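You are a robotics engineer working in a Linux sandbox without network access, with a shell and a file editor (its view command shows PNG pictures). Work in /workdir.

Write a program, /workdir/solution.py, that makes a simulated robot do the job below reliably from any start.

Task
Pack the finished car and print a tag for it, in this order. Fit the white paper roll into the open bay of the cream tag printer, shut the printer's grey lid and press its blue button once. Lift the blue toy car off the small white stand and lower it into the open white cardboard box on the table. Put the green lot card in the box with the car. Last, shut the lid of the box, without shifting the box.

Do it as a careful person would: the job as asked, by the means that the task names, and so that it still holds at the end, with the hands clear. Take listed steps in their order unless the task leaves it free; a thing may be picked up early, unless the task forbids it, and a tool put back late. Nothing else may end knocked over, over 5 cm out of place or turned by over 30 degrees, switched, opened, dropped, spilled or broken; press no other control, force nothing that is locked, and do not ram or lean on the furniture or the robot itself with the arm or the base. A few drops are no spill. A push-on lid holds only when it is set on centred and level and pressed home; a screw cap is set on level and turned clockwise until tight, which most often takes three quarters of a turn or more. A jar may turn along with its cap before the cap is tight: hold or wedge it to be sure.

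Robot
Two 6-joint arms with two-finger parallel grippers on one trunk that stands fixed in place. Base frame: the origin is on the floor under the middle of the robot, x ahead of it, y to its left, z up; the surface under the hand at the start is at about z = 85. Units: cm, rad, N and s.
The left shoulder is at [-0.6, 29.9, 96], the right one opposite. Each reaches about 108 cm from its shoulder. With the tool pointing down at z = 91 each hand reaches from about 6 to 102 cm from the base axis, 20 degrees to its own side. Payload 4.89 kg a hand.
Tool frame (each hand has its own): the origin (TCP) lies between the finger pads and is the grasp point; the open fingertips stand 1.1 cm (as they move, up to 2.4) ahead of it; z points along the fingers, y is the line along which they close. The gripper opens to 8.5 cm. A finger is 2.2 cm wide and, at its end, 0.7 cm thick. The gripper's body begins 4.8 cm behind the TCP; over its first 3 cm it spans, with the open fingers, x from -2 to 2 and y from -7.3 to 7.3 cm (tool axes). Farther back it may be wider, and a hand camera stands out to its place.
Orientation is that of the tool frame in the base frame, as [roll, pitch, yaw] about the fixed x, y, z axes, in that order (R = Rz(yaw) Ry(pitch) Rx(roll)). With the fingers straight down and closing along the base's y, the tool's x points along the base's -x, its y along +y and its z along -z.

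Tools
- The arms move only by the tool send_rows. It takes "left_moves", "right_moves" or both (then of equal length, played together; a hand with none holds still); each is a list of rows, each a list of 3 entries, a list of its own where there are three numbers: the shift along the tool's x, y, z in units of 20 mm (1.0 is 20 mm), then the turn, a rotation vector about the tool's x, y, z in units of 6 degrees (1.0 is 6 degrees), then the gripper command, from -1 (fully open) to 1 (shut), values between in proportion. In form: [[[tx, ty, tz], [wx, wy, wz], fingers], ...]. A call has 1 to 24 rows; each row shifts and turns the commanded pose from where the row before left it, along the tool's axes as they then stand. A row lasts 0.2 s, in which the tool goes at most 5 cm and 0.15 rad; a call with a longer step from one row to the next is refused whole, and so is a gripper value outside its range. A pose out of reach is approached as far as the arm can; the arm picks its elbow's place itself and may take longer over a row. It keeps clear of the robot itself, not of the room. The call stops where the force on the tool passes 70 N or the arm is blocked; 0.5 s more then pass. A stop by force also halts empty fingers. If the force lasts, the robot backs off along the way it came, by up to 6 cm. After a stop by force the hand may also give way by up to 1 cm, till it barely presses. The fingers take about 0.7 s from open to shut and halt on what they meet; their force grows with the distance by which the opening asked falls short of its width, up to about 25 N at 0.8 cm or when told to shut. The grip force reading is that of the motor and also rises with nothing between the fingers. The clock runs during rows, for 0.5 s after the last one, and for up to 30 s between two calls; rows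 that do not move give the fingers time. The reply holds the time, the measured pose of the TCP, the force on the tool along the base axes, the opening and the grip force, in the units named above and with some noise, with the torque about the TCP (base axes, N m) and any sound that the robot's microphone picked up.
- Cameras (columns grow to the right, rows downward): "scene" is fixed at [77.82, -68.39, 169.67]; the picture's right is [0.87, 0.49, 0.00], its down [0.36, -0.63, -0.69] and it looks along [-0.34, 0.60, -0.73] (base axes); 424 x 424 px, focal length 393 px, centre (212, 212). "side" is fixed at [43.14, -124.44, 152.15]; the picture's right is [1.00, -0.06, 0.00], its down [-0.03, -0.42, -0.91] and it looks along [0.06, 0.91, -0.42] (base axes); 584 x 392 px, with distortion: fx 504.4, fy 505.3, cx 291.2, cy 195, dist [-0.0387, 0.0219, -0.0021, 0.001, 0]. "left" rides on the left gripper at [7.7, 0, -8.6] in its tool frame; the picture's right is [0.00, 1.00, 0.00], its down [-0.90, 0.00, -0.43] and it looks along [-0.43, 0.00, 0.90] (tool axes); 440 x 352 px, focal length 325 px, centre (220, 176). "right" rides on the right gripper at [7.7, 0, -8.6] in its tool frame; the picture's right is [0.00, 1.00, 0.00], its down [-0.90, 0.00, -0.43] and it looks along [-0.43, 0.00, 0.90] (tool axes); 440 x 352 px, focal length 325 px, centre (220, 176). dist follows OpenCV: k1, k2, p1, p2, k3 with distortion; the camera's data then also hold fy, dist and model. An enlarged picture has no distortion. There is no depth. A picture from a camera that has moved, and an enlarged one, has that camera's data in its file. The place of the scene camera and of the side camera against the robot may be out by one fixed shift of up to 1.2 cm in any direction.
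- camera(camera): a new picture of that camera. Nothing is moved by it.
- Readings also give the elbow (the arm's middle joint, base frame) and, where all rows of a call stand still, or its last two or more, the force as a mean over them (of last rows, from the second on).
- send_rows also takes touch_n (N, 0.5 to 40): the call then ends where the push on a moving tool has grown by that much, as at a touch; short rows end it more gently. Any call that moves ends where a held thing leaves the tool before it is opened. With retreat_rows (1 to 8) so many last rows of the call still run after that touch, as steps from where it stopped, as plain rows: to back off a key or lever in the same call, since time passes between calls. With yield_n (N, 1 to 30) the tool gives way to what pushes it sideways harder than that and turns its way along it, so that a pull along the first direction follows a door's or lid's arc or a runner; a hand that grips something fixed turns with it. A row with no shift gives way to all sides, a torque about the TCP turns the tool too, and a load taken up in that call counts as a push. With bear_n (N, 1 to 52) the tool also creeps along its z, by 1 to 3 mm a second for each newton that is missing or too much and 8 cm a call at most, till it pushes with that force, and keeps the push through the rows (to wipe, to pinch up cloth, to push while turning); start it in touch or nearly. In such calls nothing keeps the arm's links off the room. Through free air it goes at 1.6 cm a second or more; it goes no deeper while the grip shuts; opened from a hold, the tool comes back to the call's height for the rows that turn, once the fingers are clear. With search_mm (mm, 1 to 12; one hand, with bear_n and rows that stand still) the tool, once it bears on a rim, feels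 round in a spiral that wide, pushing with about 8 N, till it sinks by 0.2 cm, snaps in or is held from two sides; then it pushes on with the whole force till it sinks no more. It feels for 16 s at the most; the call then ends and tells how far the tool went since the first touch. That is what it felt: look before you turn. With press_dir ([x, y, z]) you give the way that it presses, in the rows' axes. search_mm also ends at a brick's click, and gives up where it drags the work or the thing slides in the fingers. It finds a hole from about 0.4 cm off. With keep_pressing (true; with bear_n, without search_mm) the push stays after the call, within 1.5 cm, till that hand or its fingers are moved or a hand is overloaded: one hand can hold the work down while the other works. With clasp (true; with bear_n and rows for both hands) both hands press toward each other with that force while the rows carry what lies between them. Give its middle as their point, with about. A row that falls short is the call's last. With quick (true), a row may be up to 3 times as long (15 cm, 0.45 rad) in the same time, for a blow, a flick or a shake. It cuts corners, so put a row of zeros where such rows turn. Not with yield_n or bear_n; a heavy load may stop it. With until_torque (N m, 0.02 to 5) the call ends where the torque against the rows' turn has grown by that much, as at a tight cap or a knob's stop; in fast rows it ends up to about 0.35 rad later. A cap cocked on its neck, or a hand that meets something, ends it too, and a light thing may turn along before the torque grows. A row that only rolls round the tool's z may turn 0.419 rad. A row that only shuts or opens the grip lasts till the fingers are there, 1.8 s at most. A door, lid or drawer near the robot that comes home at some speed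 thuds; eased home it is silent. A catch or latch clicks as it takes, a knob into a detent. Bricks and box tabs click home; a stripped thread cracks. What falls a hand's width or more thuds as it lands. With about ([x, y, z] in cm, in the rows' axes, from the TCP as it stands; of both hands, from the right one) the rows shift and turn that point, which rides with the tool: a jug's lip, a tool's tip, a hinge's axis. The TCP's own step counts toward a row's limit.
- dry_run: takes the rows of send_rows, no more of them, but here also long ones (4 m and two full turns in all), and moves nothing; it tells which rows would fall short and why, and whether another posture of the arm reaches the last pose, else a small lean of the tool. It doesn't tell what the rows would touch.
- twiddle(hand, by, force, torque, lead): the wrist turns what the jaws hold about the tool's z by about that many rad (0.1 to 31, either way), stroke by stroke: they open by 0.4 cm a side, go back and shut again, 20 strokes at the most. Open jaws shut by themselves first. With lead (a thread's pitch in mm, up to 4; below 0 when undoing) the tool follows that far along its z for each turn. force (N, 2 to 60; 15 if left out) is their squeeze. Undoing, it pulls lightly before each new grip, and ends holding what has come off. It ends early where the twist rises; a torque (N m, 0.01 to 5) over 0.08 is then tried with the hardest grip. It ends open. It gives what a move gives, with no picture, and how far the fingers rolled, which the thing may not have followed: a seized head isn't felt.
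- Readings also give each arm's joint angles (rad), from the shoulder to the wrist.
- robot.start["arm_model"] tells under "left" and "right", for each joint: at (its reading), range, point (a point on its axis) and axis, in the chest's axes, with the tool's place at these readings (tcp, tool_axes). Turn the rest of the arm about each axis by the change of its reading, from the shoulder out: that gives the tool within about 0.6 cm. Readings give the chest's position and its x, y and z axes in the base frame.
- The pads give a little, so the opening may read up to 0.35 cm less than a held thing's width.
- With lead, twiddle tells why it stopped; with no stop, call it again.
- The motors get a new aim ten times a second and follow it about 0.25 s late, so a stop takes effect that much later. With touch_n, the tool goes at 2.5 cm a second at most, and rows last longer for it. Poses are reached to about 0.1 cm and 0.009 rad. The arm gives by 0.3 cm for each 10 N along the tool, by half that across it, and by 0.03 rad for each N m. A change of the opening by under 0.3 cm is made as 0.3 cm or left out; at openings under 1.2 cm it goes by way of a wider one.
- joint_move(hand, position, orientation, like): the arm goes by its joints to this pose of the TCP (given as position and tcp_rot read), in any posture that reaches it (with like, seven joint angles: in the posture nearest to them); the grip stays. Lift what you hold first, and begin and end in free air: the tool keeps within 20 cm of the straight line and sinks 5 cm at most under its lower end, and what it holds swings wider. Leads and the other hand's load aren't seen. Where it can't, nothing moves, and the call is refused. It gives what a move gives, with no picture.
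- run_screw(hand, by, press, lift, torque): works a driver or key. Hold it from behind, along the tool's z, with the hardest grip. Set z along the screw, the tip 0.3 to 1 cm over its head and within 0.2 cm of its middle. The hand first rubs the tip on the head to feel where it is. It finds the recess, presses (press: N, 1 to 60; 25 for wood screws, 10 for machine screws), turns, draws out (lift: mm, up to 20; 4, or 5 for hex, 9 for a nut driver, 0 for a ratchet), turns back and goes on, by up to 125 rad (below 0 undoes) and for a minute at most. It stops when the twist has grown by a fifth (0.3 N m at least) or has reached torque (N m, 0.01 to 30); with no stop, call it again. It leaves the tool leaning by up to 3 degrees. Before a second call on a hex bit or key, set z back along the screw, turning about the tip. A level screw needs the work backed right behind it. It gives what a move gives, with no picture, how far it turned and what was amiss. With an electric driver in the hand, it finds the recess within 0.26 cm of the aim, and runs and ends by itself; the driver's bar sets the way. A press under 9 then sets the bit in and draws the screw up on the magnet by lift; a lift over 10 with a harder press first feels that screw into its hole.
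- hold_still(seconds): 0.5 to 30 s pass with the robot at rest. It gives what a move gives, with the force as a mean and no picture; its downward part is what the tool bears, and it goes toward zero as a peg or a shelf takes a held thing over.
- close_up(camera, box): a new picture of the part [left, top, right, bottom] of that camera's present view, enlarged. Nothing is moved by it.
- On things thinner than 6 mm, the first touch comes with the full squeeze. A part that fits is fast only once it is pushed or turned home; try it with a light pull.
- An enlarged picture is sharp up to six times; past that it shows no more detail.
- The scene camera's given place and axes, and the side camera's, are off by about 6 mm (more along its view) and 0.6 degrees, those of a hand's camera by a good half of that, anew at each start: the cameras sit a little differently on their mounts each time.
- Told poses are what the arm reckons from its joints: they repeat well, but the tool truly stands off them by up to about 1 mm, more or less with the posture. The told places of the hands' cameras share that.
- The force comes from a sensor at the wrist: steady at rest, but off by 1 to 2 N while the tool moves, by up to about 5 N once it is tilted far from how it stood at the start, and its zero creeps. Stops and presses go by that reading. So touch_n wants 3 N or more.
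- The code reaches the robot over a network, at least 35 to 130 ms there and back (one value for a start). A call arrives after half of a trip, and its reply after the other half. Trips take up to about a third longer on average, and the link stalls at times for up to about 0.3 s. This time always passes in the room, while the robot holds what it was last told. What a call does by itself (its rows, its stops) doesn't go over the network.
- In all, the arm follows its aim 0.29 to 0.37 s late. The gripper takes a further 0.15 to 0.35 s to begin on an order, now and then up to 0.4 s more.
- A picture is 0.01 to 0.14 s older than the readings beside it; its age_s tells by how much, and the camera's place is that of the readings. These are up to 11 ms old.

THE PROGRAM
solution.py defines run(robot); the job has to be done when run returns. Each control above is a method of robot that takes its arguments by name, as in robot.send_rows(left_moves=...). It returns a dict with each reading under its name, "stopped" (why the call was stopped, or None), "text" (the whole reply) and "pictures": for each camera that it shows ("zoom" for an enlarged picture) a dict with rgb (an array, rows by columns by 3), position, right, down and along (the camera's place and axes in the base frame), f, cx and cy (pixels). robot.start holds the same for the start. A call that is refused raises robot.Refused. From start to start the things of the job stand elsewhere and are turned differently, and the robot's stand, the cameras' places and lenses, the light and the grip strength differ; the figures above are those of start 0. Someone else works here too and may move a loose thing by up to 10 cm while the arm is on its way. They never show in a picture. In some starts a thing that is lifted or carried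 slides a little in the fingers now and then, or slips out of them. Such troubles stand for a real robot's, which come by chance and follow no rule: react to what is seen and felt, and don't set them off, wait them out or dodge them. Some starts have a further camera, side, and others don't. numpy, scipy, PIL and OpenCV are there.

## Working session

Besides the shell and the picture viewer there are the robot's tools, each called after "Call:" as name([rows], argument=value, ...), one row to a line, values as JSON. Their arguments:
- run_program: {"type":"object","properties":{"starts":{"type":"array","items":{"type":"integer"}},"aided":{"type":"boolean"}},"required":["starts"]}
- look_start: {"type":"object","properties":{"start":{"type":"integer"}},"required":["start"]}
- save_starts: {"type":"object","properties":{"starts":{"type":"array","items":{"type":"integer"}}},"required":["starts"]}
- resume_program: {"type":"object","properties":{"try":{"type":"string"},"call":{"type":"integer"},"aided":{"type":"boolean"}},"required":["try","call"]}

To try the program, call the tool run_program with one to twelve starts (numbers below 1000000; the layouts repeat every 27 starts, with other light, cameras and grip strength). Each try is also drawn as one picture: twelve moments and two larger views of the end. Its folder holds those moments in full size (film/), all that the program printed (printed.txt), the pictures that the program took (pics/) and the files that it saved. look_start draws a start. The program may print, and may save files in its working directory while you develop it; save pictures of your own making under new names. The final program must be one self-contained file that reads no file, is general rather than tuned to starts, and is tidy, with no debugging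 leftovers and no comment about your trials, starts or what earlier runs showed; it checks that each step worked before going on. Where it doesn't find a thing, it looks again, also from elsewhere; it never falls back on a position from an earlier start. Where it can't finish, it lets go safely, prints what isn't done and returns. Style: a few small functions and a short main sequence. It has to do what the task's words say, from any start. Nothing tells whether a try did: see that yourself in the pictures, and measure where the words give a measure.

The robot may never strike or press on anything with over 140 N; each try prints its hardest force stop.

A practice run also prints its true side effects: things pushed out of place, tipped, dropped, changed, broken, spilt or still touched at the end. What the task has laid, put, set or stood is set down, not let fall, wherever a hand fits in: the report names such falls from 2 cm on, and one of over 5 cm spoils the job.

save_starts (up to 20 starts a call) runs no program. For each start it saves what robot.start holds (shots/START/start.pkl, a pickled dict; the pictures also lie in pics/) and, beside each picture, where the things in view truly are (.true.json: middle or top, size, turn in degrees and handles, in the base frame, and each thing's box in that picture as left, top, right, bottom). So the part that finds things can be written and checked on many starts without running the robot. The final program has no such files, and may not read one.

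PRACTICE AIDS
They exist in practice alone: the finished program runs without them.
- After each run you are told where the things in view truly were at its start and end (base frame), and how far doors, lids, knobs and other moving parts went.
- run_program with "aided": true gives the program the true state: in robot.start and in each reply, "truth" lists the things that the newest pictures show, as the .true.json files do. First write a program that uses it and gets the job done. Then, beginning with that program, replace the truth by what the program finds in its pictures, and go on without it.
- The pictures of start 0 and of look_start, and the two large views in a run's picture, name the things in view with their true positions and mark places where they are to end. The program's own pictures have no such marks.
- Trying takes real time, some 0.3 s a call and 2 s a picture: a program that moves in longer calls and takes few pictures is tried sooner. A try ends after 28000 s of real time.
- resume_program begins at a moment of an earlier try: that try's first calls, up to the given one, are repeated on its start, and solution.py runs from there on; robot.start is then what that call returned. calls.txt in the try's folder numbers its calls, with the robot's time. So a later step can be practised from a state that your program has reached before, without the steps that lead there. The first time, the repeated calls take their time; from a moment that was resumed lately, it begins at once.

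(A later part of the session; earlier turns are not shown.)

```bash
cd /workdir && ls . src dev runs && wc -l src/*.py dev/tail.py && cat src/a_geom.py src/b_vision.py
```

```text
.:
__pycache__
data
dev
old
pics
runs
shots
solution.py
src
start0
view

dev:
__pycache__
base.py
build.sh
exp_carry.py
exp_carry2.py
layouts.py
lg.sh
mkbox.py
mont.py
pics.py
pp.py
rl.py
summ.py
t1.py
t2.py
t3.py
t4.py
t5.py
t6.py
t7.py
tail.py
viz.py
vload.py

runs:
003_start0
004_start0
005_start0
006_start0
007_start0
008_start0
009_start0
010_start1
010_start10
010_start13
010_start19
010_start2
010_start20
010_start24
010_start25
010_start4
010_start5
010_start6
010_start9
011_start0
012_start0
013_start0
014_start1
014_start2
014_start3
014_start4
014_start5
014_start6
015_start10
015_start11
015_start2
015_start5
015_start6
015_start7
015_start8
015_start9
016_start6
016_start7
016_start8
017_start12
017_start13
017_start14
017_start5
017_start8
017_start9
018_start15
018_start16
018_start17
018_start6
018_start7
018_start8
019_start15
019_start17
019_start7
019_start8

src:
a_geom.py
b_vision.py
c_things.py
d_hand.py
e_bench.py
f_steps.py
   45 src/a_geom.py
  151 src/b_vision.py
   96 src/c_things.py
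  175 src/d_hand.py
   87 src/e_bench.py
  278 src/f_steps.py
  167 dev/tail.py
  999 total
from collections import namedtuple

import cv2
import numpy as np
from scipy.spatial.transform import Rotation, Slerp

# Poses are 4x4 matrices in the base frame; lengths are in cm and angles in degrees.


def shift(x=0.0, y=0.0, z=0.0):
    pose = np.eye(4)
    pose[:3, 3] = x, y, z
    return pose


def turn(axis, degrees):
    pose = np.eye(4)
    pose[:3, :3] = Rotation.from_euler(axis, degrees, degrees=True).as_matrix()
    return pose


def apply(pose, points):
    return np.asarray(points) @ pose[:3, :3].T + pose[:3, 3]


def heading(pose):
    return np.degrees(np.arctan2(pose[1, 0], pose[0, 0]))


def apart(a, b):
    return np.linalg.norm(a[:3, 3] - b[:3, 3])


def raised(pose, height):
    return shift(z=max(0, height - pose[2, 3])) @ pose


def grid(xs, ys, zs):
    return np.stack(np.meshgrid(xs, ys, zs), -1).reshape(-1, 3).astype(float)


inv = np.linalg.inv
DOWN = turn("y", 180)
MOUNT = shift(7.7, 0, -8.6) @ turn("y", -25.5) @ turn("z", 90)
TABLE = 85.0


def line(*corners, step=0.7):
    """Points along a polyline, each with its direction."""
    pieces = []
    for a, b in zip(np.array(corners[:-1], float), np.array(corners[1:], float)):
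        count = max(2, round(np.linalg.norm(b - a) / step))
        pieces += [(a + (b - a) * (k + 0.5) / count, b - a) for k in range(count)]
    return np.array(pieces)


def rectangle(x0, x1, y0, y1, z, step=0.7, corner=0.0):
    """The four sides of a level rectangle, less its rounded corners."""
    return np.concatenate([line((x0 + corner, y, z), (x1 - corner, y, z), step=step) for y in (y0, y1)]
                          + [line((x, y0 + corner, z), (x, y1 - corner, z), step=step) for x in (x0, x1)])


def circle(x, y, z, radius, count=24):
    angles = np.arange(count) * 2 * np.pi / count
    return np.array([((x + radius * c, y + radius * s, z), (-s, c, 0)) for c, s in zip(np.cos(angles), np.sin(angles))])


def placed(pose, outline):
    return np.stack([apply(pose, outline[:, 0]), outline[:, 1] @ pose[:3, :3].T], 1)


class View:
    """A picture with its camera's pose, its white-balanced colours and its edges."""

    def __init__(self, picture, pose):
        self.pose, self.f = pose, picture["f"]
        self.centre = np.array([picture["cx"], picture["cy"]]) - 0.5
        rgb = cv2.GaussianBlur(picture["rgb"].astype(np.float32), (0, 0), 0.9)
        level = rgb.min(2)
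        white = np.median(rgb[level >= np.percentile(level, 75)], 0)
        self.rgb = rgb / white
        v, u = np.indices(level.shape)
        self.hidden = (v > 225) & (abs(u - self.centre[0]) > 100)
        self.fields = {0: self.trace_edges()}

    def trace_edges(self):
        """Thin edges, each as a vector at twice the angle of its direction."""
        soft = np.sqrt(self.rgb)
        dx, dy = cv2.Sobel(soft, -1, 1, 0) / 8, cv2.Sobel(soft, -1, 0, 1) / 8
        field = np.dstack([(dy * dy - dx * dx).sum(2), -2 * (dx * dy).sum(2)])
        power = np.linalg.norm(field, axis=2) + 1e-12
        strength = np.sqrt(power)
        across = 0.5 * np.arctan2(-field[..., 1], -field[..., 0])
        v, u = np.indices(strength.shape, np.float32)
        sides = [cv2.remap(strength, u + s * np.cos(across), v + s * np.sin(across), cv2.INTER_LINEAR) for s in (1, -1)]
        grain = np.percentile(strength, 30)
        weight = np.clip((strength - 2 * grain - 0.002) / 0.012, 0, 1) * (strength >= np.maximum(*sides))
        return field * (weight / power)[..., None].astype(np.float32)

    def edges(self, blur):
        if blur not in self.fields:
            self.fields[blur] = cv2.GaussianBlur(self.fields[0], (0, 0), blur) * (2.5 * blur)
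            self.fields[blur][self.hidden] = np.nan
        return self.fields[blur]

    def pixels(self, points):
        local = apply(inv(self.pose), points)
        return local[..., :2] / np.maximum(local[..., 2:], 1e-3) * self.f + self.centre

    def hide(self, pose, blocks):
        """Leaves out what blocks at that pose cover in the picture."""
        cover = np.zeros(self.hidden.shape, np.uint8)
        for block in blocks:
            corners = apply(pose, grid(*block.T))
            if apply(inv(self.pose), corners)[:, 2].min() > 1:
                cv2.fillConvexPoly(cover, cv2.convexHull(self.pixels(corners).astype(np.int32)), 1)
        self.hidden |= cover > 0

    def shows(self, colour, points):
        """For each point: 1 where the picture has that colour, 0 where it hasn't, nan outside the picture."""
        u, v = np.moveaxis(np.round(self.pixels(points)).astype(int), -1, 0)
        inside = (u >= 0) & (v >= 0) & (u < self.rgb.shape[1]) & (v < self.rgb.shape[0])
        mask = np.where(self.hidden, np.nan, colour(*np.moveaxis(self.rgb, -1, 0)))
        return np.where(inside, mask[v * inside, u * inside], np.nan)

    def agreement(self, outline, poses, slack):
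        """For each pose and outline point: 1 on a like edge, about 0 elsewhere, nan outside the picture."""
        local = (inv(self.pose) @ poses).astype(np.float32)
        points = local[:, :3, :3] @ outline[:, 0].T.astype(np.float32) + local[:, :3, 3:]
        along = local[:, :3, :3] @ outline[:, 1].T.astype(np.float32)
        depth = np.maximum(points[:, 2], 1e-3)
        x, y = points[:, 0] / depth, points[:, 1] / depth
        dx, dy = along[:, 0] - x * along[:, 2], along[:, 1] - y * along[:, 2]
        blur = 2 ** int(np.clip(np.round(np.log2(slack * self.f / np.median(depth) + 1e-6)), 0, 4))
        u, v = x * np.float32(self.f) + np.float32(self.centre[0]), y * np.float32(self.f) + np.float32(self.centre[1])
        edge = cv2.remap(self.edges(blur), u, v, cv2.INTER_LINEAR, borderValue=(np.nan, np.nan))
        return np.clip((edge[..., 0] * (dx * dx - dy * dy) + edge[..., 1] * 2 * dx * dy) / (dx * dx + dy * dy + 1e-9), -0.2, 1)


def support(outline, poses, views, slack=0.0):
    """How much of the outline lies on edges, from 0 to 1, for each pose."""
    scores = []
    for start in range(0, len(poses), 4000):
        hits = np.hstack([view.agreement(outline, poses[start:start + 4000], slack) for view in views])
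        seen = np.maximum(np.isfinite(hits).sum(1), 0.8 * len(outline))
        scores.append(np.nansum(hits, 1) / seen)
    return np.concatenate(scores)


def nudged(pose, steps):
    """The pose after each step of x, y, z and three turns in its own axes."""
    moves = np.tile(np.eye(4), (len(steps), 1, 1))
    moves[:, :3, :3] = Rotation.from_rotvec(steps[:, 3:], degrees=True).as_matrix()
    moves[:, :3, 3] = steps[:, :3]
    return pose @ moves


def fit(outline, pose, spread, views):
    """Slides an outline onto the pictures' edges; gives its pose and its support."""
    random = np.random.default_rng(0)
    lever = np.radians(np.linalg.norm(outline[:, 0] - outline[:, 0].mean(0), axis=1).mean())
    mean, spread = np.zeros(6), np.array(spread, float)
    cover = np.diag(spread ** 2)
    slack = 0.5 * max(spread[:3].max(), spread[3:].max() * lever)
    for _ in range(16):
        steps = random.multivariate_normal(mean, cover, 250, method="eigh")
        best = steps[np.argsort(-support(outline, nudged(pose, steps), views, slack))[:30]]
        cover = 0.35 * cover + 0.65 * (best - mean).T @ (best - mean) / len(best)
        mean, slack = best.mean(0), slack * 0.72
    pose = nudged(pose, mean[None])
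    return pose[0], support(outline, pose, views)[0]


def mirrored(outline):
    """The outline together with its mirror image in y."""
    return np.concatenate([outline, outline * (1, -1, 1)])


OPEN_PADS = mirrored(np.concatenate([
    line((-1.06, 4.25, -1.6), (-1.06, 4.25, 0.5), step=0.2),
    line((-0.6, 4.25, 1.08), (0.6, 4.25, 1.08), step=0.12),
    line((1.0, 4.3, 0.89), (1.0, 4.87, 0.89), step=0.06),
    line((1.1, 4.92, -2.63), (1.1, 4.92, 0.5), step=0.2),
    line((1.1, 4.4, -2.63), (1.1, 4.4, 0.5), step=0.3),
    line((1.1, 4.4, -2.63), (1.1, 4.92, -2.63), step=0.07)]))


def mount_error(pictures):
    """How a hand's camera truly sits on its mount, from where it sees its own open pads."""
    views = [View(picture, np.eye(4)) for picture in pictures]
    for view in views:
        view.hidden[:] = False
    pads = placed(inv(MOUNT), OPEN_PADS)
    tries = [fit(pads, shift(z=depth), (0.3, 0.3, 0.4, 0, 0, 0.3), views) for depth in (-0.8, 0, 0.8)]
    error, quality = max(tries, key=lambda found: found[1])
    return inv(error) if quality > 0.4 else np.eye(4)
```

```bash
cd /workdir && cat src/c_things.py src/d_hand.py
```

```text
def blue(r, g, b):
    return (b > 1.5 * r + 0.03) & (b > 1.1 * g)


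def yellow(r, g, b):
    return (g > 1.4 * b + 0.05) & (r > g) & (r < 1.5 * g)


def orange(r, g, b):
    return (r > 1.5 * g + 0.05) & (g > 1.1 * b)


def green(r, g, b):
    return (g > 1.07 * r) & (g > 1.05 * b) & (r > 0.2) & (r > 0.7 * g)


def cardboard(r, g, b):
    return (g > 0.15) & (b > 0.84 * r) & (b < (1.09 - 0.125 * g) * r) & (abs(g - r) < 0.06 * r)


def dark(r, g, b):
    return (r < 0.45) & (g < 0.45) & (b < 0.45)


def pale(r, g, b):
    return (r > 0.55) & (g > 0.55) & (b > 0.5)


BOX_RIM = rectangle(-9.7, 9.7, -11.1, -0.3, -0.25)
BOX_LID = np.concatenate([line((-9.75, 0, 0), (-9.75, -11.1, 0), (9.75, -11.1, 0), (9.75, 0, 0), step=1.0),
                          line((-9, -11.4, -1.7), (9, -11.4, -1.7), step=1.0)])

# A shape's origin and patch have its colour, and the origin lies at one of its heights. It looks the same after a turn
# by its period. Step and spread set the search for it, least is the support that it needs, and its block holds its bulk.
# The origins: on the roll's top face, the printer's button, the car's roof, the card's middle and the box's hinge.
Shape = namedtuple("Shape", "name outline colour patch heights period step spread least block")
ROLL = Shape("roll", np.concatenate([circle(0, 0, 0, 2.9, 36), circle(0, 0, 0, 0.95, 16)]),
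             dark, grid(0, 0, 0), (91.0,), 0, 0.5, (0.4, 0.4, 0.1, 0, 0, 0), 0.42, ((-2.9, -2.9, -6), (2.9, 2.9, 0)))
PRINTER = Shape("printer", np.concatenate([
    circle(0, 0, 0, 0.97, 16), circle(4.05, -1.1, -0.5, 0.5, 8), circle(4.05, 8.0, -0.5, 0.5, 8),
    rectangle(-0.85, 0.95, 2.45, 8.0, -0.5, step=0.5), line((9, -0.15, -0.5), (2.75, -0.15, -0.5), (2.75, 7.05, -0.5), (9, 7.05, -0.5)),
    line((12, -1.95, -0.5), (-2.4, -1.95, -0.5), (-2.4, 8.85, -0.5), (12, 8.85, -0.5), step=1.0)]),
    blue, grid(0, 0, 0), (93.9,), 360, 0.5, (0.4, 0.4, 0.1, 0, 0, 3), 0.3, ((-2.4, -2, -1), (12.5, 9, 0)))
CAR = Shape("car", np.concatenate([
    rectangle(-2.42, 2.42, -2.88, 2.88, 0, step=0.25, corner=1.0), circle(0.6, 0, 0.3, 0.45, 8),
    rectangle(-9.9, 6.3, -4.05, 4.05, -3.0, step=0.5, corner=2.0)]),
    yellow, grid((-1.5, 0, 1.5), (-1.8, 1.8), 0), (94.2, 91.4), 360, 0.7, (0.5, 0.5, 0.3, 0, 0, 4), 0.35, ((-10.1, -4.2, -6.2), (6.4, 4.2, 0)))
CARD = Shape("card", rectangle(-6.35, 6.35, -3.8, 3.8, 0, step=0.5), green, grid((-5, -2, 2, 5), (-2.6, 0, 2.6), 0),
             (85.1, 87.3, 89.5, 91.7, 93.9), 180, 1.0, (0.7, 0.7, 1.0, 3, 5, 4), 0.35, ((-6.4, -3.8, 0), (6.4, 3.8, 0)))
DRIVER = Shape("screwdriver", circle(0, 0, 0, 1.7, 24), orange, grid(0, 0, 0), (105.0,), 0, 0.5, (0.4, 0.4, 0, 0, 0, 0), 0.2,
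               ((-2, -2, -18), (2, 2, 1.5)))


def open_box(lid):
    """The box with its lid at that angle."""
    swing = turn("x", -lid)
    patch = np.vstack([grid((-8, -3, 3, 8), (-9.7, -1.5), -1), grid((-8, 8), -5.6, -1), apply(swing, grid((-8, -3, 3, 8), (-3, -6, -9), 0))])
    return Shape("box", np.concatenate([BOX_RIM, placed(swing, BOX_LID)]), cardboard, patch,
                 (93.7,), 360, 1.5, (0.8, 0.8, 0, 0, 0, 4), 0.3, ((-9.8, -11.2, -8.6), (9.8, 0, 0)))


BOX = open_box(100)


def share(colour, points, views):
    """Of the points along the last axis but one, the share that the pictures show in that colour."""
    votes = np.concatenate([view.shows(colour, points) for view in views], -1)
    return np.nansum(votes, -1) / np.maximum(np.isfinite(votes).sum(-1), 0.7 * points.shape[-2])


def tint(shape, poses, views):
    return share(shape.colour, shape.patch @ poses[:, :3, :3].transpose(0, 2, 1) + poses[:, None, :3, 3], views)


def find(shape, views, near=(62, 0), within=75):
    """The pose at which the pictures show the shape best, with its support."""
    span = np.arange(-within, within, shape.step)
    spots = grid(near[0] + span, near[1] + span, shape.heights)
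    spots = spots[(np.hypot(*(spots[:, :2] - near[:2]).T) < within) & (share(shape.colour, spots[:, None], views) > 0.4)]
    poses = np.array([turn("z", yaw) for yaw in range(0, max(shape.period, 1), 9)], np.float32)[None].repeat(len(spots), 0)
    poses[..., :3, 3] = spots[:, None]
    poses = poses.reshape(-1, 4, 4)
    tints = tint(shape, poses, views)
    poses, tints = poses[tints > 0.4], tints[tints > 0.4]
    if not len(poses):
        return None, 0
    scores = tints ** 2 * support(shape.outline[::2], poses, views, 0.5 * shape.step)
    found = []
    for _ in range(6):
        start = poses[np.argmax(scores)].astype(float)
        pose, quality = fit(shape.outline, start, shape.spread, views)
        found.append((pose, quality * min(1, 0.2 + tint(shape, pose[None], views)[0])))
        scores[(np.linalg.norm(poses[:, :3, 3] - start[:3, 3], axis=1) < 2) & (poses[:, :3, 0] @ start[:3, 0] > 0.95)] = -1
    return max(found, key=lambda result: result[1])


class Mishap(Exception):
    """A step went wrong in a way that a new try may put right."""


# What a hand holds: its shape, its pose in the tool's frame and the tool's pose at which it can be set down again.
Load = namedtuple("Load", "shape seat home")
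OPEN = 8.5


def aimed(point, distance, bearing=0, pitch=0):
    """The tool's pose at which its camera looks at a point, pitched from straight down toward a bearing."""
    camera = shift(*point) @ turn("z", bearing) @ turn("y", -pitch) @ DOWN @ shift(z=-distance) @ turn("z", 90)
    return camera @ inv(MOUNT)


def solids(opening):
    """The gripper as blocks in its own frame: fingers, links, body, wrist, camera and plug."""
    fingers, links = opening / 2 + 1.3, 6.1 + 0.14 * opening
    return np.array([[(-1.1, -fingers, -3), (1.1, fingers, 2.4 - 0.018 * opening ** 2)], [(-2, -links, -8.5), (2, links, -2.6)],
                     [(-3.8, -3.8, -15), (3.8, 3.8, -8)], [(-6, -6, -30), (6, 6, -15)],
                     [(3, -4, -12), (9.8, 4, -7.5)], [(-6.4, -2.5, -14), (-3, 2.5, -9)]])


class Hand:
    """One arm with its gripper and its camera."""

    def __init__(self, robot, side):
        self.robot, self.side, self.sign = robot, side, 1 if side == "left" else -1
        self.opening, self.load, self.other, self.clicks = OPEN, None, None, 0
        self.correction = mount_error([robot.start["pictures"][side], robot.camera(camera=side)["pictures"][side]])
        self.note(robot.start)

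    def note(self, reply):
        self.width = reply[self.side + "_gripper_width"]
        self.pose = shift(*reply[self.side + "_position"])
        self.pose[:3, :3] = Rotation.from_euler("xyz", reply[self.side + "_tcp_rot"]).as_matrix()

    def bearing(self, point):
        """The direction in which the arm stretches to a point."""
        return np.degrees(np.arctan2(point[1] - 42 * self.sign, point[0] - 6))

    def split(self, pose):
        """The tool's lean, and its yaw as the wrist has to take it: within half a turn of the arm's direction."""
        arm = self.bearing(pose[:3, 3])
        rotation = Rotation.from_matrix((pose @ DOWN)[:3, :3])
        yaw = (2 * np.degrees(np.arctan2(*rotation.as_quat()[2:])) - arm + 180) % 360 - 180 + arm
        return rotation * Rotation.from_euler("z", -yaw, degrees=True), yaw

    def twist(self, pose):
        return abs(self.split(pose)[1] - self.bearing(pose[:3, 3]))

    def path(self, goals, pace):
        """Poses on straight lines through the goals, eased at each and at most pace cm apart."""
        poses = []
        for start, goal in zip([self.pose, *goals], goals):
            (lean0, yaw0), (lean1, yaw1) = self.split(start), self.split(goal)
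            angle = abs(yaw1 - yaw0) + np.degrees((lean0.inv() * lean1).magnitude())
            count = int(np.ceil(1.5 * max(apart(start, goal) / pace, angle / 8, 0.1)))
            leans = Slerp([0, 1], Rotation.concatenate([lean0, lean1]))
            for t in np.arange(1, count + 1) / count:
                s = min(t * t * (3 - 2 * t), 1)
                pose = shift(*start[:3, 3] + s * (goal - start)[:3, 3])
                pose[:3, :3] = leans(s).as_matrix()
                poses.append(pose @ turn("z", yaw0 + s * (yaw1 - yaw0)) @ DOWN)
        return poses

    def rows(self, poses):
        steps = inv(np.array([self.pose, *poses[:-1]])) @ np.array(poses)
        turns = Rotation.from_matrix(steps[:, :3, :3]).as_rotvec(degrees=True) / 6
        return [[(step[:3, 3] / 2).tolist(), spin.tolist(), 1 - 2 * self.opening / OPEN] for step, spin in zip(steps, turns)]

    def follow(self, poses, **options):
        """Moves through the poses; tells why it was stopped, if it was."""
        rows = self.rows(poses)
        for first in range(0, len(rows), 24):
            reply = self.robot.send_rows(**{self.side + "_moves": rows[first:first + 24]}, **options)
            self.note(reply)
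            self.clicks += "click" in reply["text"].partition("heard:")[2]
            if self.load and "left the tool" in (reply["stopped"] or ""):
                lost, self.load = self.load, None
                raise Mishap(f"the {lost.shape.name} slipped out of the fingers")
            if reply["stopped"]:
                return reply["stopped"]

    def move(self, *goals, pace=4.5, **options):
        stopped = self.follow(self.path(goals, pace) + [goals[-1]], **options)
        if stopped or apart(self.pose, goals[-1]) > 0.6:
            raise Mishap(f"the {self.side} hand didn't get through: {stopped or 'out of reach'}")

    def touch(self, goal, force):
        """Creeps toward the goal till it meets something; tells how far short it ended."""
        self.follow(self.path([goal], 0.5), touch_n=force)
        return apart(self.pose, goal)

    def way(self, goal):
        """Up till hand and load clear everything on the table, across, and down to the goal."""
        level = 109.5 + (max(apply(self.load.seat, grid(*np.transpose(self.load.shape.block)))[:, 2]) if self.load else 2.4)
        return [raised(self.pose, level), raised(goal, level), goal]

    def travel(self, goal):
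        self.move(*self.way(goal), pace=3.5 if self.load else 4.5)

    def reaches(self, route):
        poses = self.path(self.way(route[0]) + route[1:], 30)
        poses = poses[::-(len(poses) // 24 + 1)][::-1]
        return "every row is in reach" in self.robot.dry_run(**{self.side + "_moves": self.rows(poses)})["text"]

    def choose(self, options, route=lambda option: option):
        """The first of the options whose route the arm can take."""
        for option in options:
            if self.reaches(route(option)):
                return option
        raise Mishap(f"the {self.side} hand has no way to get there")

    def grip(self, opening):
        self.opening = min(opening, OPEN)
        self.follow([self.pose])

    def take(self, shape, pose, width, home=None):
        self.grip(0)
        if abs(self.width - width) > 0.4:
            raise Mishap(f"the fingers missed the {shape.name}")
        self.load = Load(shape, inv(self.pose) @ pose, self.pose if home is None else home)

    def release(self, opening):
        self.load = None
        self.grip(opening)

    def see(self, with_load=False):
        """A view from the hand's camera that leaves out the other hand and, unless asked for, what that holds."""
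        picture = self.robot.camera(camera=self.side)["pictures"][self.side]
        pose = shift(*picture["position"])
        pose[:3, :3] = Rotation.from_matrix(np.transpose([picture[axis] for axis in ("right", "down", "along")])).as_matrix()
        view, other = View(picture, pose @ self.correction), self.other
        view.hide(other.pose, solids(other.width))
        if other.load and not with_load:
            view.hide(other.pose @ other.load.seat, np.array([other.load.shape.block]))
        return view

    def look(self, point, distance, bearings, pitch):
        """Looks at a point along the first of the bearings that the arm can take."""
        self.travel(self.choose([aimed(point, distance, bearing, pitch) for bearing in bearings], lambda pose: [pose]))
        return self.see()

    def look_down(self, point, aside=0):
        """Looks straight down on a point, turned aside from the arm's direction as far as asked or as it can."""
        return self.look(point, 32, self.bearing(point) + np.array([aside, aside * 0.6, 0, 50, -50]), 0)

    def reseat(self, outline, views):
        """Finds how the load has slid along the pads and pivoted on them."""
        pose, quality = fit(placed(self.load.seat, outline), self.pose, (0.5, 0, 0.5, 0, 8, 0), views)
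        if quality < 0.3:
            raise Mishap(f"the {self.load.shape.name} can't be seen in the hand")
        self.load = self.load._replace(seat=inv(self.pose) @ pose @ self.load.seat)

    def park(self):
        self.travel(shift(42, 52 * self.sign, 122) @ DOWN)

    def withdraw(self):
        """Backs out of whatever the hand was doing, keeping its load."""
        if self.pose[2, 3] < 112:
            self.grip(0 if self.load else self.width + 0.8)
            self.follow(self.path([self.pose @ shift(z=-6)], 1.5))
        self.park()
        if not self.load:
            self.grip(OPEN)

    def put_back(self):
        if self.load:
            self.travel(shift(z=4) @ self.load.home)
            self.touch(self.load.home, 3)
            self.release(self.width + 1.5)
            self.withdraw()
```

```bash
cd /workdir && cat src/e_bench.py src/f_steps.py
```

```text
def span(a, b):
    return np.linspace(a, b, int(abs(b - a) / 1.2) + 2)


def clearance(poses, blocks, points):
    """The least distance between the points and the blocks carried through the poses; negative inside one."""
    least = np.inf
    for pose in poses:
        local = apply(inv(pose), points)[:, None]
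        beyond = np.maximum(blocks[:, 0] - local, local - blocks[:, 1])
        least = min(least, (np.linalg.norm(np.maximum(beyond, 0), axis=2) + np.minimum(beyond.max(2), 0)).min(initial=np.inf))
    return least


def by_room(options, room, enough=2.5):
    """The options that leave any room: first, in their order, those with enough of it, then the roomier ones."""
    rooms = np.array([min(room(option), enough) for option in options])
    return [options[k] for k in np.argsort(-rooms, kind="stable") if rooms[k] > 0.2]


# Pairs of spots (x, y toward the hand's own side, pitch) at which a hand looks to survey the table.
OUTLOOKS = ((48, 16, 5), (72, 28, 12)), ((44, 2, 10), (62, 32, 8)), ((44, 30, 5), (68, 14, 25)), ((46, -8, 22), (58, 22, 5))


class Bench:
    """The two hands and what they know of the things on the table."""

    def __init__(self, robot):
        self.left, self.right = Hand(robot, "left"), Hand(robot, "right")
        self.left.other, self.right.other = self.right, self.left
        self.loose, self.places = [ROLL, PRINTER, CAR, CARD, BOX, DRIVER], {}
        self.lid, self.surveys, self.pressed = 100.0, 0, False

    def survey(self):
        """Looks over the table with the free hands, from other places each time."""
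        views = []
        for hand in self.left, self.right:
            if not hand.load:
                for x, y, pitch in OUTLOOKS[self.surveys % len(OUTLOOKS)]:
                    point = x, y * hand.sign, TABLE
                    views.append(hand.look(point, 56, (0, hand.bearing(point)), pitch))
                hand.park()
        self.surveys += 1
        for shape in self.loose:
            pose, quality = find(shape, views)
            if quality > shape.least:
                self.places[shape.name] = pose

    def place(self, shape):
        if shape.name not in self.places:
            raise Mishap(f"the {shape.name} isn't in sight")
        return self.places[shape.name]

    def sight(self, shape, views):
        """Where the pictures show a thing, at or near its last place."""
        before = self.place(shape)
        shape = open_box(self.lid) if shape is BOX else shape
        pose, quality = fit(shape.outline, before, np.multiply(shape.spread, 0.7), views)
        elsewhere, better = find(shape, views, before[:2, 3], 13)
        if better > quality + 0.1:
            pose, quality = elsewhere, better
        if quality < shape.least:
            raise Mishap(f"the {shape.name} is no longer in sight")
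        return pose

    def check(self, shape, *views):
        """Takes a thing's place anew from the pictures; tells how far it has moved."""
        before, self.places[shape.name] = self.place(shape), self.sight(shape, views)
        return apart(before, self.place(shape))

    def obstacles(self, *but):
        """Points that fill the things which a hand may run into."""
        skipped = [shape.name for shape in but] + [hand.load.shape.name for hand in (self.left, self.right) if hand.load]
        clouds = [np.empty((0, 3))]
        for shape in self.loose:
            if shape.name in self.places and shape.name not in skipped:
                clouds.append(apply(self.place(shape), grid(*map(span, *shape.block))))
                if shape is BOX:
                    lid = np.vstack([grid(span(-9.8, 9.8), span(-11.2, 0), 0), grid(span(-9, 9), -11.1, (-1, -2))])
                    clouds.append(apply(self.place(BOX) @ turn("x", -self.lid), lid))
        return np.vstack(clouds)

    def withdraw(self):
        for hand in sorted((self.left, self.right), key=lambda hand: (bool(hand.load), hand.pose[2, 3])):
            hand.withdraw()


def pick_from_above(bench, hand, shape, grips, width):
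    """Comes down on a thing in stages, looking at it anew at each, and takes it by the roomiest grip."""
    for _ in range(3):
        points = bench.obstacles(shape)
        descent = lambda grip: [bench.place(shape) @ grip @ shift(z=-back) for back in range(20, -1, -2)]
        grip = hand.choose(by_room(grips, lambda grip: clearance(descent(grip), solids(OPEN), points)), lambda grip: descent(grip)[::5])
        hand.travel(descent(grip)[0])
        if bench.check(shape, hand.see()) > 1.5:
            continue
        hand.move(descent(grip)[-1] @ shift(z=-5))
        if bench.check(shape, hand.see()) > 1.5:
            continue
        hand.move(descent(grip)[-1], pace=0.5, touch_n=6)
        return hand.take(shape, bench.place(shape), width)
    raise Mishap(f"the {shape.name} doesn't stay put")


def hand_over_roll(bench):
    """The left hand holds the roll out aslant, and the right takes it by the rims of its end faces."""
    left, right, points = bench.left, bench.right, bench.obstacles()
    giving, taking = turn("x", -45) @ turn("z", 90) @ DOWN @ shift(z=-2.5), turn("x", 45) @ DOWN @ shift(z=-4)
    swept = lambda middle: [shift(z=up) @ middle @ pose @ shift(z=-back) for pose in (giving, taking) for up in (0, 5, 10) for back in (0, 8)]
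    middles = [shift(x, y, z) for z in (98, 103, 108, 113) for y in (-28, -34, -22) for x in (48, 42, 54)]
    middle = left.choose(by_room(middles, lambda middle: clearance(swept(middle), solids(OPEN), points), 4), lambda middle: [middle @ giving])
    left.travel(middle @ giving)
    right.travel(middle @ taking @ shift(z=-9))
    foot = circle(0, 0, -6, 2.9, 48)
    left.reseat(np.concatenate([ROLL.outline, foot[apply(left.load.seat, foot[:, 0])[:, 0] > 0.5]]), [left.see(), right.see(with_load=True)])
    roll = left.pose @ left.load.seat @ shift(z=-3)
    grasp = shift(*roll[:3, 3]) @ turn("x", np.degrees(np.arctan2(roll[2, 2], roll[1, 2]))) @ DOWN @ shift(z=-4)
    right.move(grasp @ shift(z=-4), pace=2)
    right.move(grasp, pace=0.5, touch_n=6)
    right.take(ROLL, left.pose @ left.load.seat, 6.0, shift(*left.load.home[:2, 3], TABLE + 6.9) @ DOWN)
    left.release(OPEN)
    left.move(left.pose @ shift(z=-8))
    left.park()


def over_bay(bench, x, z, lean):
    """The hand's pose that holds the roll's middle x beyond the middle of the bay and z above its rim."""
    return bench.place(PRINTER) @ shift(6.9 + x, 3.45, z - 0.65) @ turn("y", -lean) @ DOWN @ shift(z=-4)


def load_roll(bench):
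    left, right = bench.left, bench.right
    if not right.load:
        if not left.load:
            yaws = sorted(range(-90, 100, 15), key=lambda yaw: abs(yaw - 45))
            pick_from_above(bench, left, ROLL, [turn("z", yaw) @ DOWN @ shift(z=0.5) for yaw in yaws], 5.7)
        hand_over_roll(bench)
    right.travel(over_bay(bench, -3, 15, 20))
    bench.check(PRINTER, right.see())
    right.move(over_bay(bench, -1.2, 9, 12), over_bay(bench, -0.3, 3.5, 4), pace=2)
    if right.touch(over_bay(bench, -0.3, -3, 4), 4) > 2:
        raise Mishap("the roll doesn't go into the bay")
    right.move(right.pose @ shift(z=-0.1))
    right.release(6.8)
    right.move(over_bay(bench, -0.5, 3, 6), over_bay(bench, -4, 14, 10))
    right.grip(OPEN)


def printer_shows(bench, colour, patch):
    """The share of a patch on the printer that has this colour, seen from above."""
    bench.right.travel(over_bay(bench, -4.5, 14, 6))
    view = bench.right.see()
    bench.check(PRINTER, view)
    return share(colour, apply(bench.place(PRINTER), patch), [view])


def roll_is_in(bench):
    return printer_shows(bench, pale, grid((6.1, 6.9, 7.7), np.linspace(1.25, 5.65, 9), -1.9)) > 0.9


def lid_route(hinge, length, opening, tool):
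    """Poses at which the shut fingers stay behind a lid's free edge as it swings shut."""
    route, side = [], np.sign(tool[:3, 0] @ hinge[:3, 1])
    for angle in np.linspace(opening, 0, int(opening / 4) + 2):
        edge = apply(hinge @ turn("x", -angle), (0, -length, 0.1))
        contact = edge + 1.8 * (hinge @ turn("x", -min(angle, 90)))[:3, 1]
        route.append(shift(*contact) @ tool @ shift(1.1 * side, 0, -2.4))
    return route


def shut_lid(hand, route, force):
    """Leads a lid round by the route and presses it home."""
    hand.grip(0)
    hand.travel(route[0] @ shift(z=-6))
    hand.move(route[0], pace=0.5, touch_n=force)
    if hand.follow(route[1:-3]) or hand.touch(shift(z=-1) @ route[-1], force) > 1.5:
        raise Mishap("something keeps the lid from shutting")
    hand.move(hand.pose @ shift(z=-5))
    hand.grip(OPEN)


def shut_printer(bench):
    printer = bench.place(PRINTER)
    hinge = printer @ shift(12.3, 3.45, 0.2) @ turn("z", -90)
    shut_lid(bench.right, lid_route(hinge, 10.1, 92, turn("z", heading(printer)) @ turn("y", -25) @ DOWN), 5)


def printer_is_shut(bench):
    return printer_shows(bench, pale, grid((3.2, 5, 7), (-1.1, 3.45, 8), 0.2)) < 0.1


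def print_tag(bench):
    hand, button = bench.right, bench.place(PRINTER) @ DOWN @ shift(z=-2.4)
    if bench.pressed:
        return
    hand.grip(0)
    hand.move(button @ shift(z=-2))
    clicks = hand.clicks
    hand.touch(button @ shift(z=0.8), 6)
    hand.move(button @ shift(z=-4))
    bench.pressed = hand.clicks > clicks
    hand.grip(OPEN)


def tag_is_out(bench):
    return printer_shows(bench, pale, grid(span(-6, -3.5), span(1.5, 5.4), -6)) > 0.4


def look_into_box(bench, *asides):
    """Takes the box's place and its lid's angle from above; opposed views make up for the camera's aim."""
    hand, poses = bench.right if bench.left.load else bench.left, []
    hand.other.park()
    for aside in asides:
        view = hand.look_down(apply(bench.place(BOX), (0, -4.5, 0)), aside)
        bench.check(BOX, view)
        poses.append(bench.place(BOX))
    angles, change = np.arange(50, 153.0), inv(poses[0]) @ poses[-1]
    bench.lid = angles[np.argmax(support(BOX_LID, np.array([poses[-1] @ turn("x", -angle) for angle in angles]), [view]))]
    if apart(poses[0], poses[-1]) > 1.5:
        raise Mishap("the box has moved")
    bench.places["box"] = poses[0] @ shift(*change[:3, 3] / 2) @ turn("z", heading(change) / 2)
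    return view


def watch_box(bench, hand, slants):
    """Has a hand look at the box from its own side of the table, as nearly at one of the slants as it can."""
    box = bench.place(BOX)
    bearings = sorted(np.arange(45, 151, 15) * -hand.sign, key=lambda bearing: -np.cos(np.radians(bearing - heading(box) - slants)).max())
    confirm_box(bench, hand.look(apply(box, (0, -4, 4)), 44, bearings, 50))


def confirm_box(bench, view):
    if apart(bench.place(BOX), bench.sight(BOX, [view])) > 1.3:
        raise Mishap("the box has moved")


def box_route(bench, hand, stations, seating):
    """The hand's poses that bring its load through stations (y, z, lean) in the box's frame, facing one way or the other."""
    routes = [[bench.place(BOX) @ shift(0, y, z) @ turn("x", lean) @ turn("z", facing) @ seating @ inv(hand.load.seat)
               for y, z, lean in stations] for facing in (0, 180)]
    return hand.choose(sorted(routes, key=lambda route: hand.twist(route[0])))


def pack_car(bench):
    hand, watcher = bench.left, bench.right
    look_into_box(bench, -90, 90)
    if not hand.load:
        pick_from_above(bench, hand, CAR, [shift(-0.6, 0, 0.5) @ turn("z", yaw) @ DOWN for yaw in (0, 180)], 5.65)
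        hand.move(raised(hand.pose, 116), pace=2.5)
    watch_box(bench, watcher, np.array([35, 145]))
    stations = (-8, 20.5, 10), (-7.1, 8, 10), (-6.9, 6.5, 10), (-6.9, 1.5, 10), (-6.25, -0.5, 3), (-6.25, -3.1, 3)
    hand.travel(box_route(bench, hand, stations, shift(x=1.85))[0])
    hand.reseat(CAR.outline, [hand.see(), watcher.see(with_load=True)])
    route = box_route(bench, hand, stations, shift(x=1.85))
    hand.move(*route[:2], pace=2)
    confirm_box(bench, watcher.see())
    hand.move(*route[2:5], pace=0.5, touch_n=5)
    hand.touch(route[5], 3)
    hand.release(6.4)
    outward = -bench.place(BOX)[:3, 1]
    hand.move(shift(*0.3 * outward) @ shift(z=2) @ route[4], shift(*1.5 * outward) @ shift(z=1) @ route[3], shift(*2 * outward) @ route[0], pace=2)
    hand.grip(OPEN)
    watcher.park()


def car_is_in(bench):
    view, box = look_into_box(bench, 0), bench.place(BOX)
    car, quality = find(CAR, [view], apply(box, (0, -5.6, 0)), 5)
    return quality > CAR.least and car[2, 3] < 92.8 and abs(car[:3, 0] @ box[:3, 0]) > 0.97


def pick_card(bench, hand):
    """Pinches the long edge that stands out over the card's rest."""
    middle = bench.place(CARD)[:3, 3]
    bench.check(CARD, hand.look(middle, 33, (60, 30, 90), 30), hand.look(middle, 33, (0, 30, -30), 5))
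    card = max((bench.place(CARD) @ turn("z", yaw) for yaw in (0, 180)), key=lambda card: card[0, 1])
    grasp = card @ shift(0, 1.9, 1.3) @ turn("x", -72) @ DOWN @ shift(z=-2.4)
    hand.grip(4)
    hand.travel(grasp @ shift(z=-6))
    if bench.check(CARD, hand.see()) > 1:
        raise Mishap("the card has moved")
    hand.move(grasp, pace=0.5, touch_n=6)
    hand.take(CARD, grasp @ shift(z=4.6) @ turn("x", -90), 0)
    hand.move(shift(z=10) @ hand.pose, pace=2)


def pack_card(bench):
    """Stands the card in the gap between the car and the wall that bears the hinge."""
    hand, watcher = bench.right, bench.left
    look_into_box(bench, 90, -90)
    watch_box(bench, watcher, np.array([55, 125, 235, 305]))
    if not hand.load:
        pick_card(bench, hand)
    stations = (-7, 9, 20), (-3, 2, 24), (-0.9, -2.5, 24), (-0.7, -4.5, 24), (-0.6, -7.2, 19), (-1.8, -4, 22), (-9, 8, 24)
    upright = turn("x", 90) @ shift(y=3.8)
    hand.travel(box_route(bench, hand, stations, upright)[0])
    hand.reseat(CARD.outline, [watcher.see(with_load=True)])
    route = box_route(bench, hand, stations, upright)
    hand.move(*route[:2], pace=2)
    confirm_box(bench, watcher.see())
    hand.move(*route[2:5], pace=0.5, touch_n=4)
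    hand.release(1.2)
    hand.move(*route[5:], pace=2)
    hand.grip(OPEN)


def card_is_in(bench):
    view = look_into_box(bench, 0)
    return share(green, apply(bench.place(BOX), grid(span(-9, 9), np.arange(-10.8, 0, 0.4), 0)), [view]) > 0.03


def shut_box(bench):
    hand, box, points = bench.left, bench.place(BOX), bench.obstacles(BOX)
    routes = [lid_route(box, 11.15, bench.lid + 10, turn("z", heading(box) + yaw) @ DOWN) for yaw in (90, 270)]
    routes = by_room(sorted(routes, key=lambda route: hand.twist(route[0])), lambda route: clearance(route[::3], solids(0), points))
    shut_lid(hand, hand.choose(routes), 4)


def box_is_shut(bench):
    top = apply(bench.place(BOX), grid(span(-9, 9), span(-10.5, -0.5), 0))
    view = bench.left.look_down(top.mean(0))
    return share(cardboard, top, [view]) > 0.8 and share(blue, top, [view]) < 0.01


STEPS = (("fit the roll into the printer", load_roll, roll_is_in, ROLL),
         ("shut the printer's lid", shut_printer, printer_is_shut, None),
         ("print the tag", print_tag, tag_is_out, None),
         ("lower the car into the box", pack_car, car_is_in, CAR),
         ("put the card in the box", pack_card, card_is_in, CARD),
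         ("shut the box", shut_box, box_is_shut, None))


def attempt(robot, bench, act, worked, carried):
    """Does a step till a look shows that it worked; before each new try the hands back off and look round."""
    for again in range(5):
        try:
            if again:
                bench.withdraw()
                if carried and not bench.left.load and not bench.right.load and worked(bench):
                    return True
            if again or not bench.surveys:
                bench.survey()
            act(bench)
            if worked(bench):
                return True
        except (Mishap, robot.Refused) as trouble:
            print("Trouble:", trouble)
    return False


def run(robot):
    bench, left_to_do = Bench(robot), [name for name, *_ in STEPS]
    for name, act, worked, carried in STEPS:
        if not attempt(robot, bench, act, worked, carried):
            break
        left_to_do.remove(name)
        bench.loose = [shape for shape in bench.loose if shape is not carried]
    for wind_up in bench.withdraw, bench.left.put_back, bench.right.put_back:
        try:
            wind_up()
        except (Mishap, robot.Refused) as trouble:
            print("Trouble:", trouble)
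    print("Not done: " + "; ".join(left_to_do) if left_to_do else "All done.")
```

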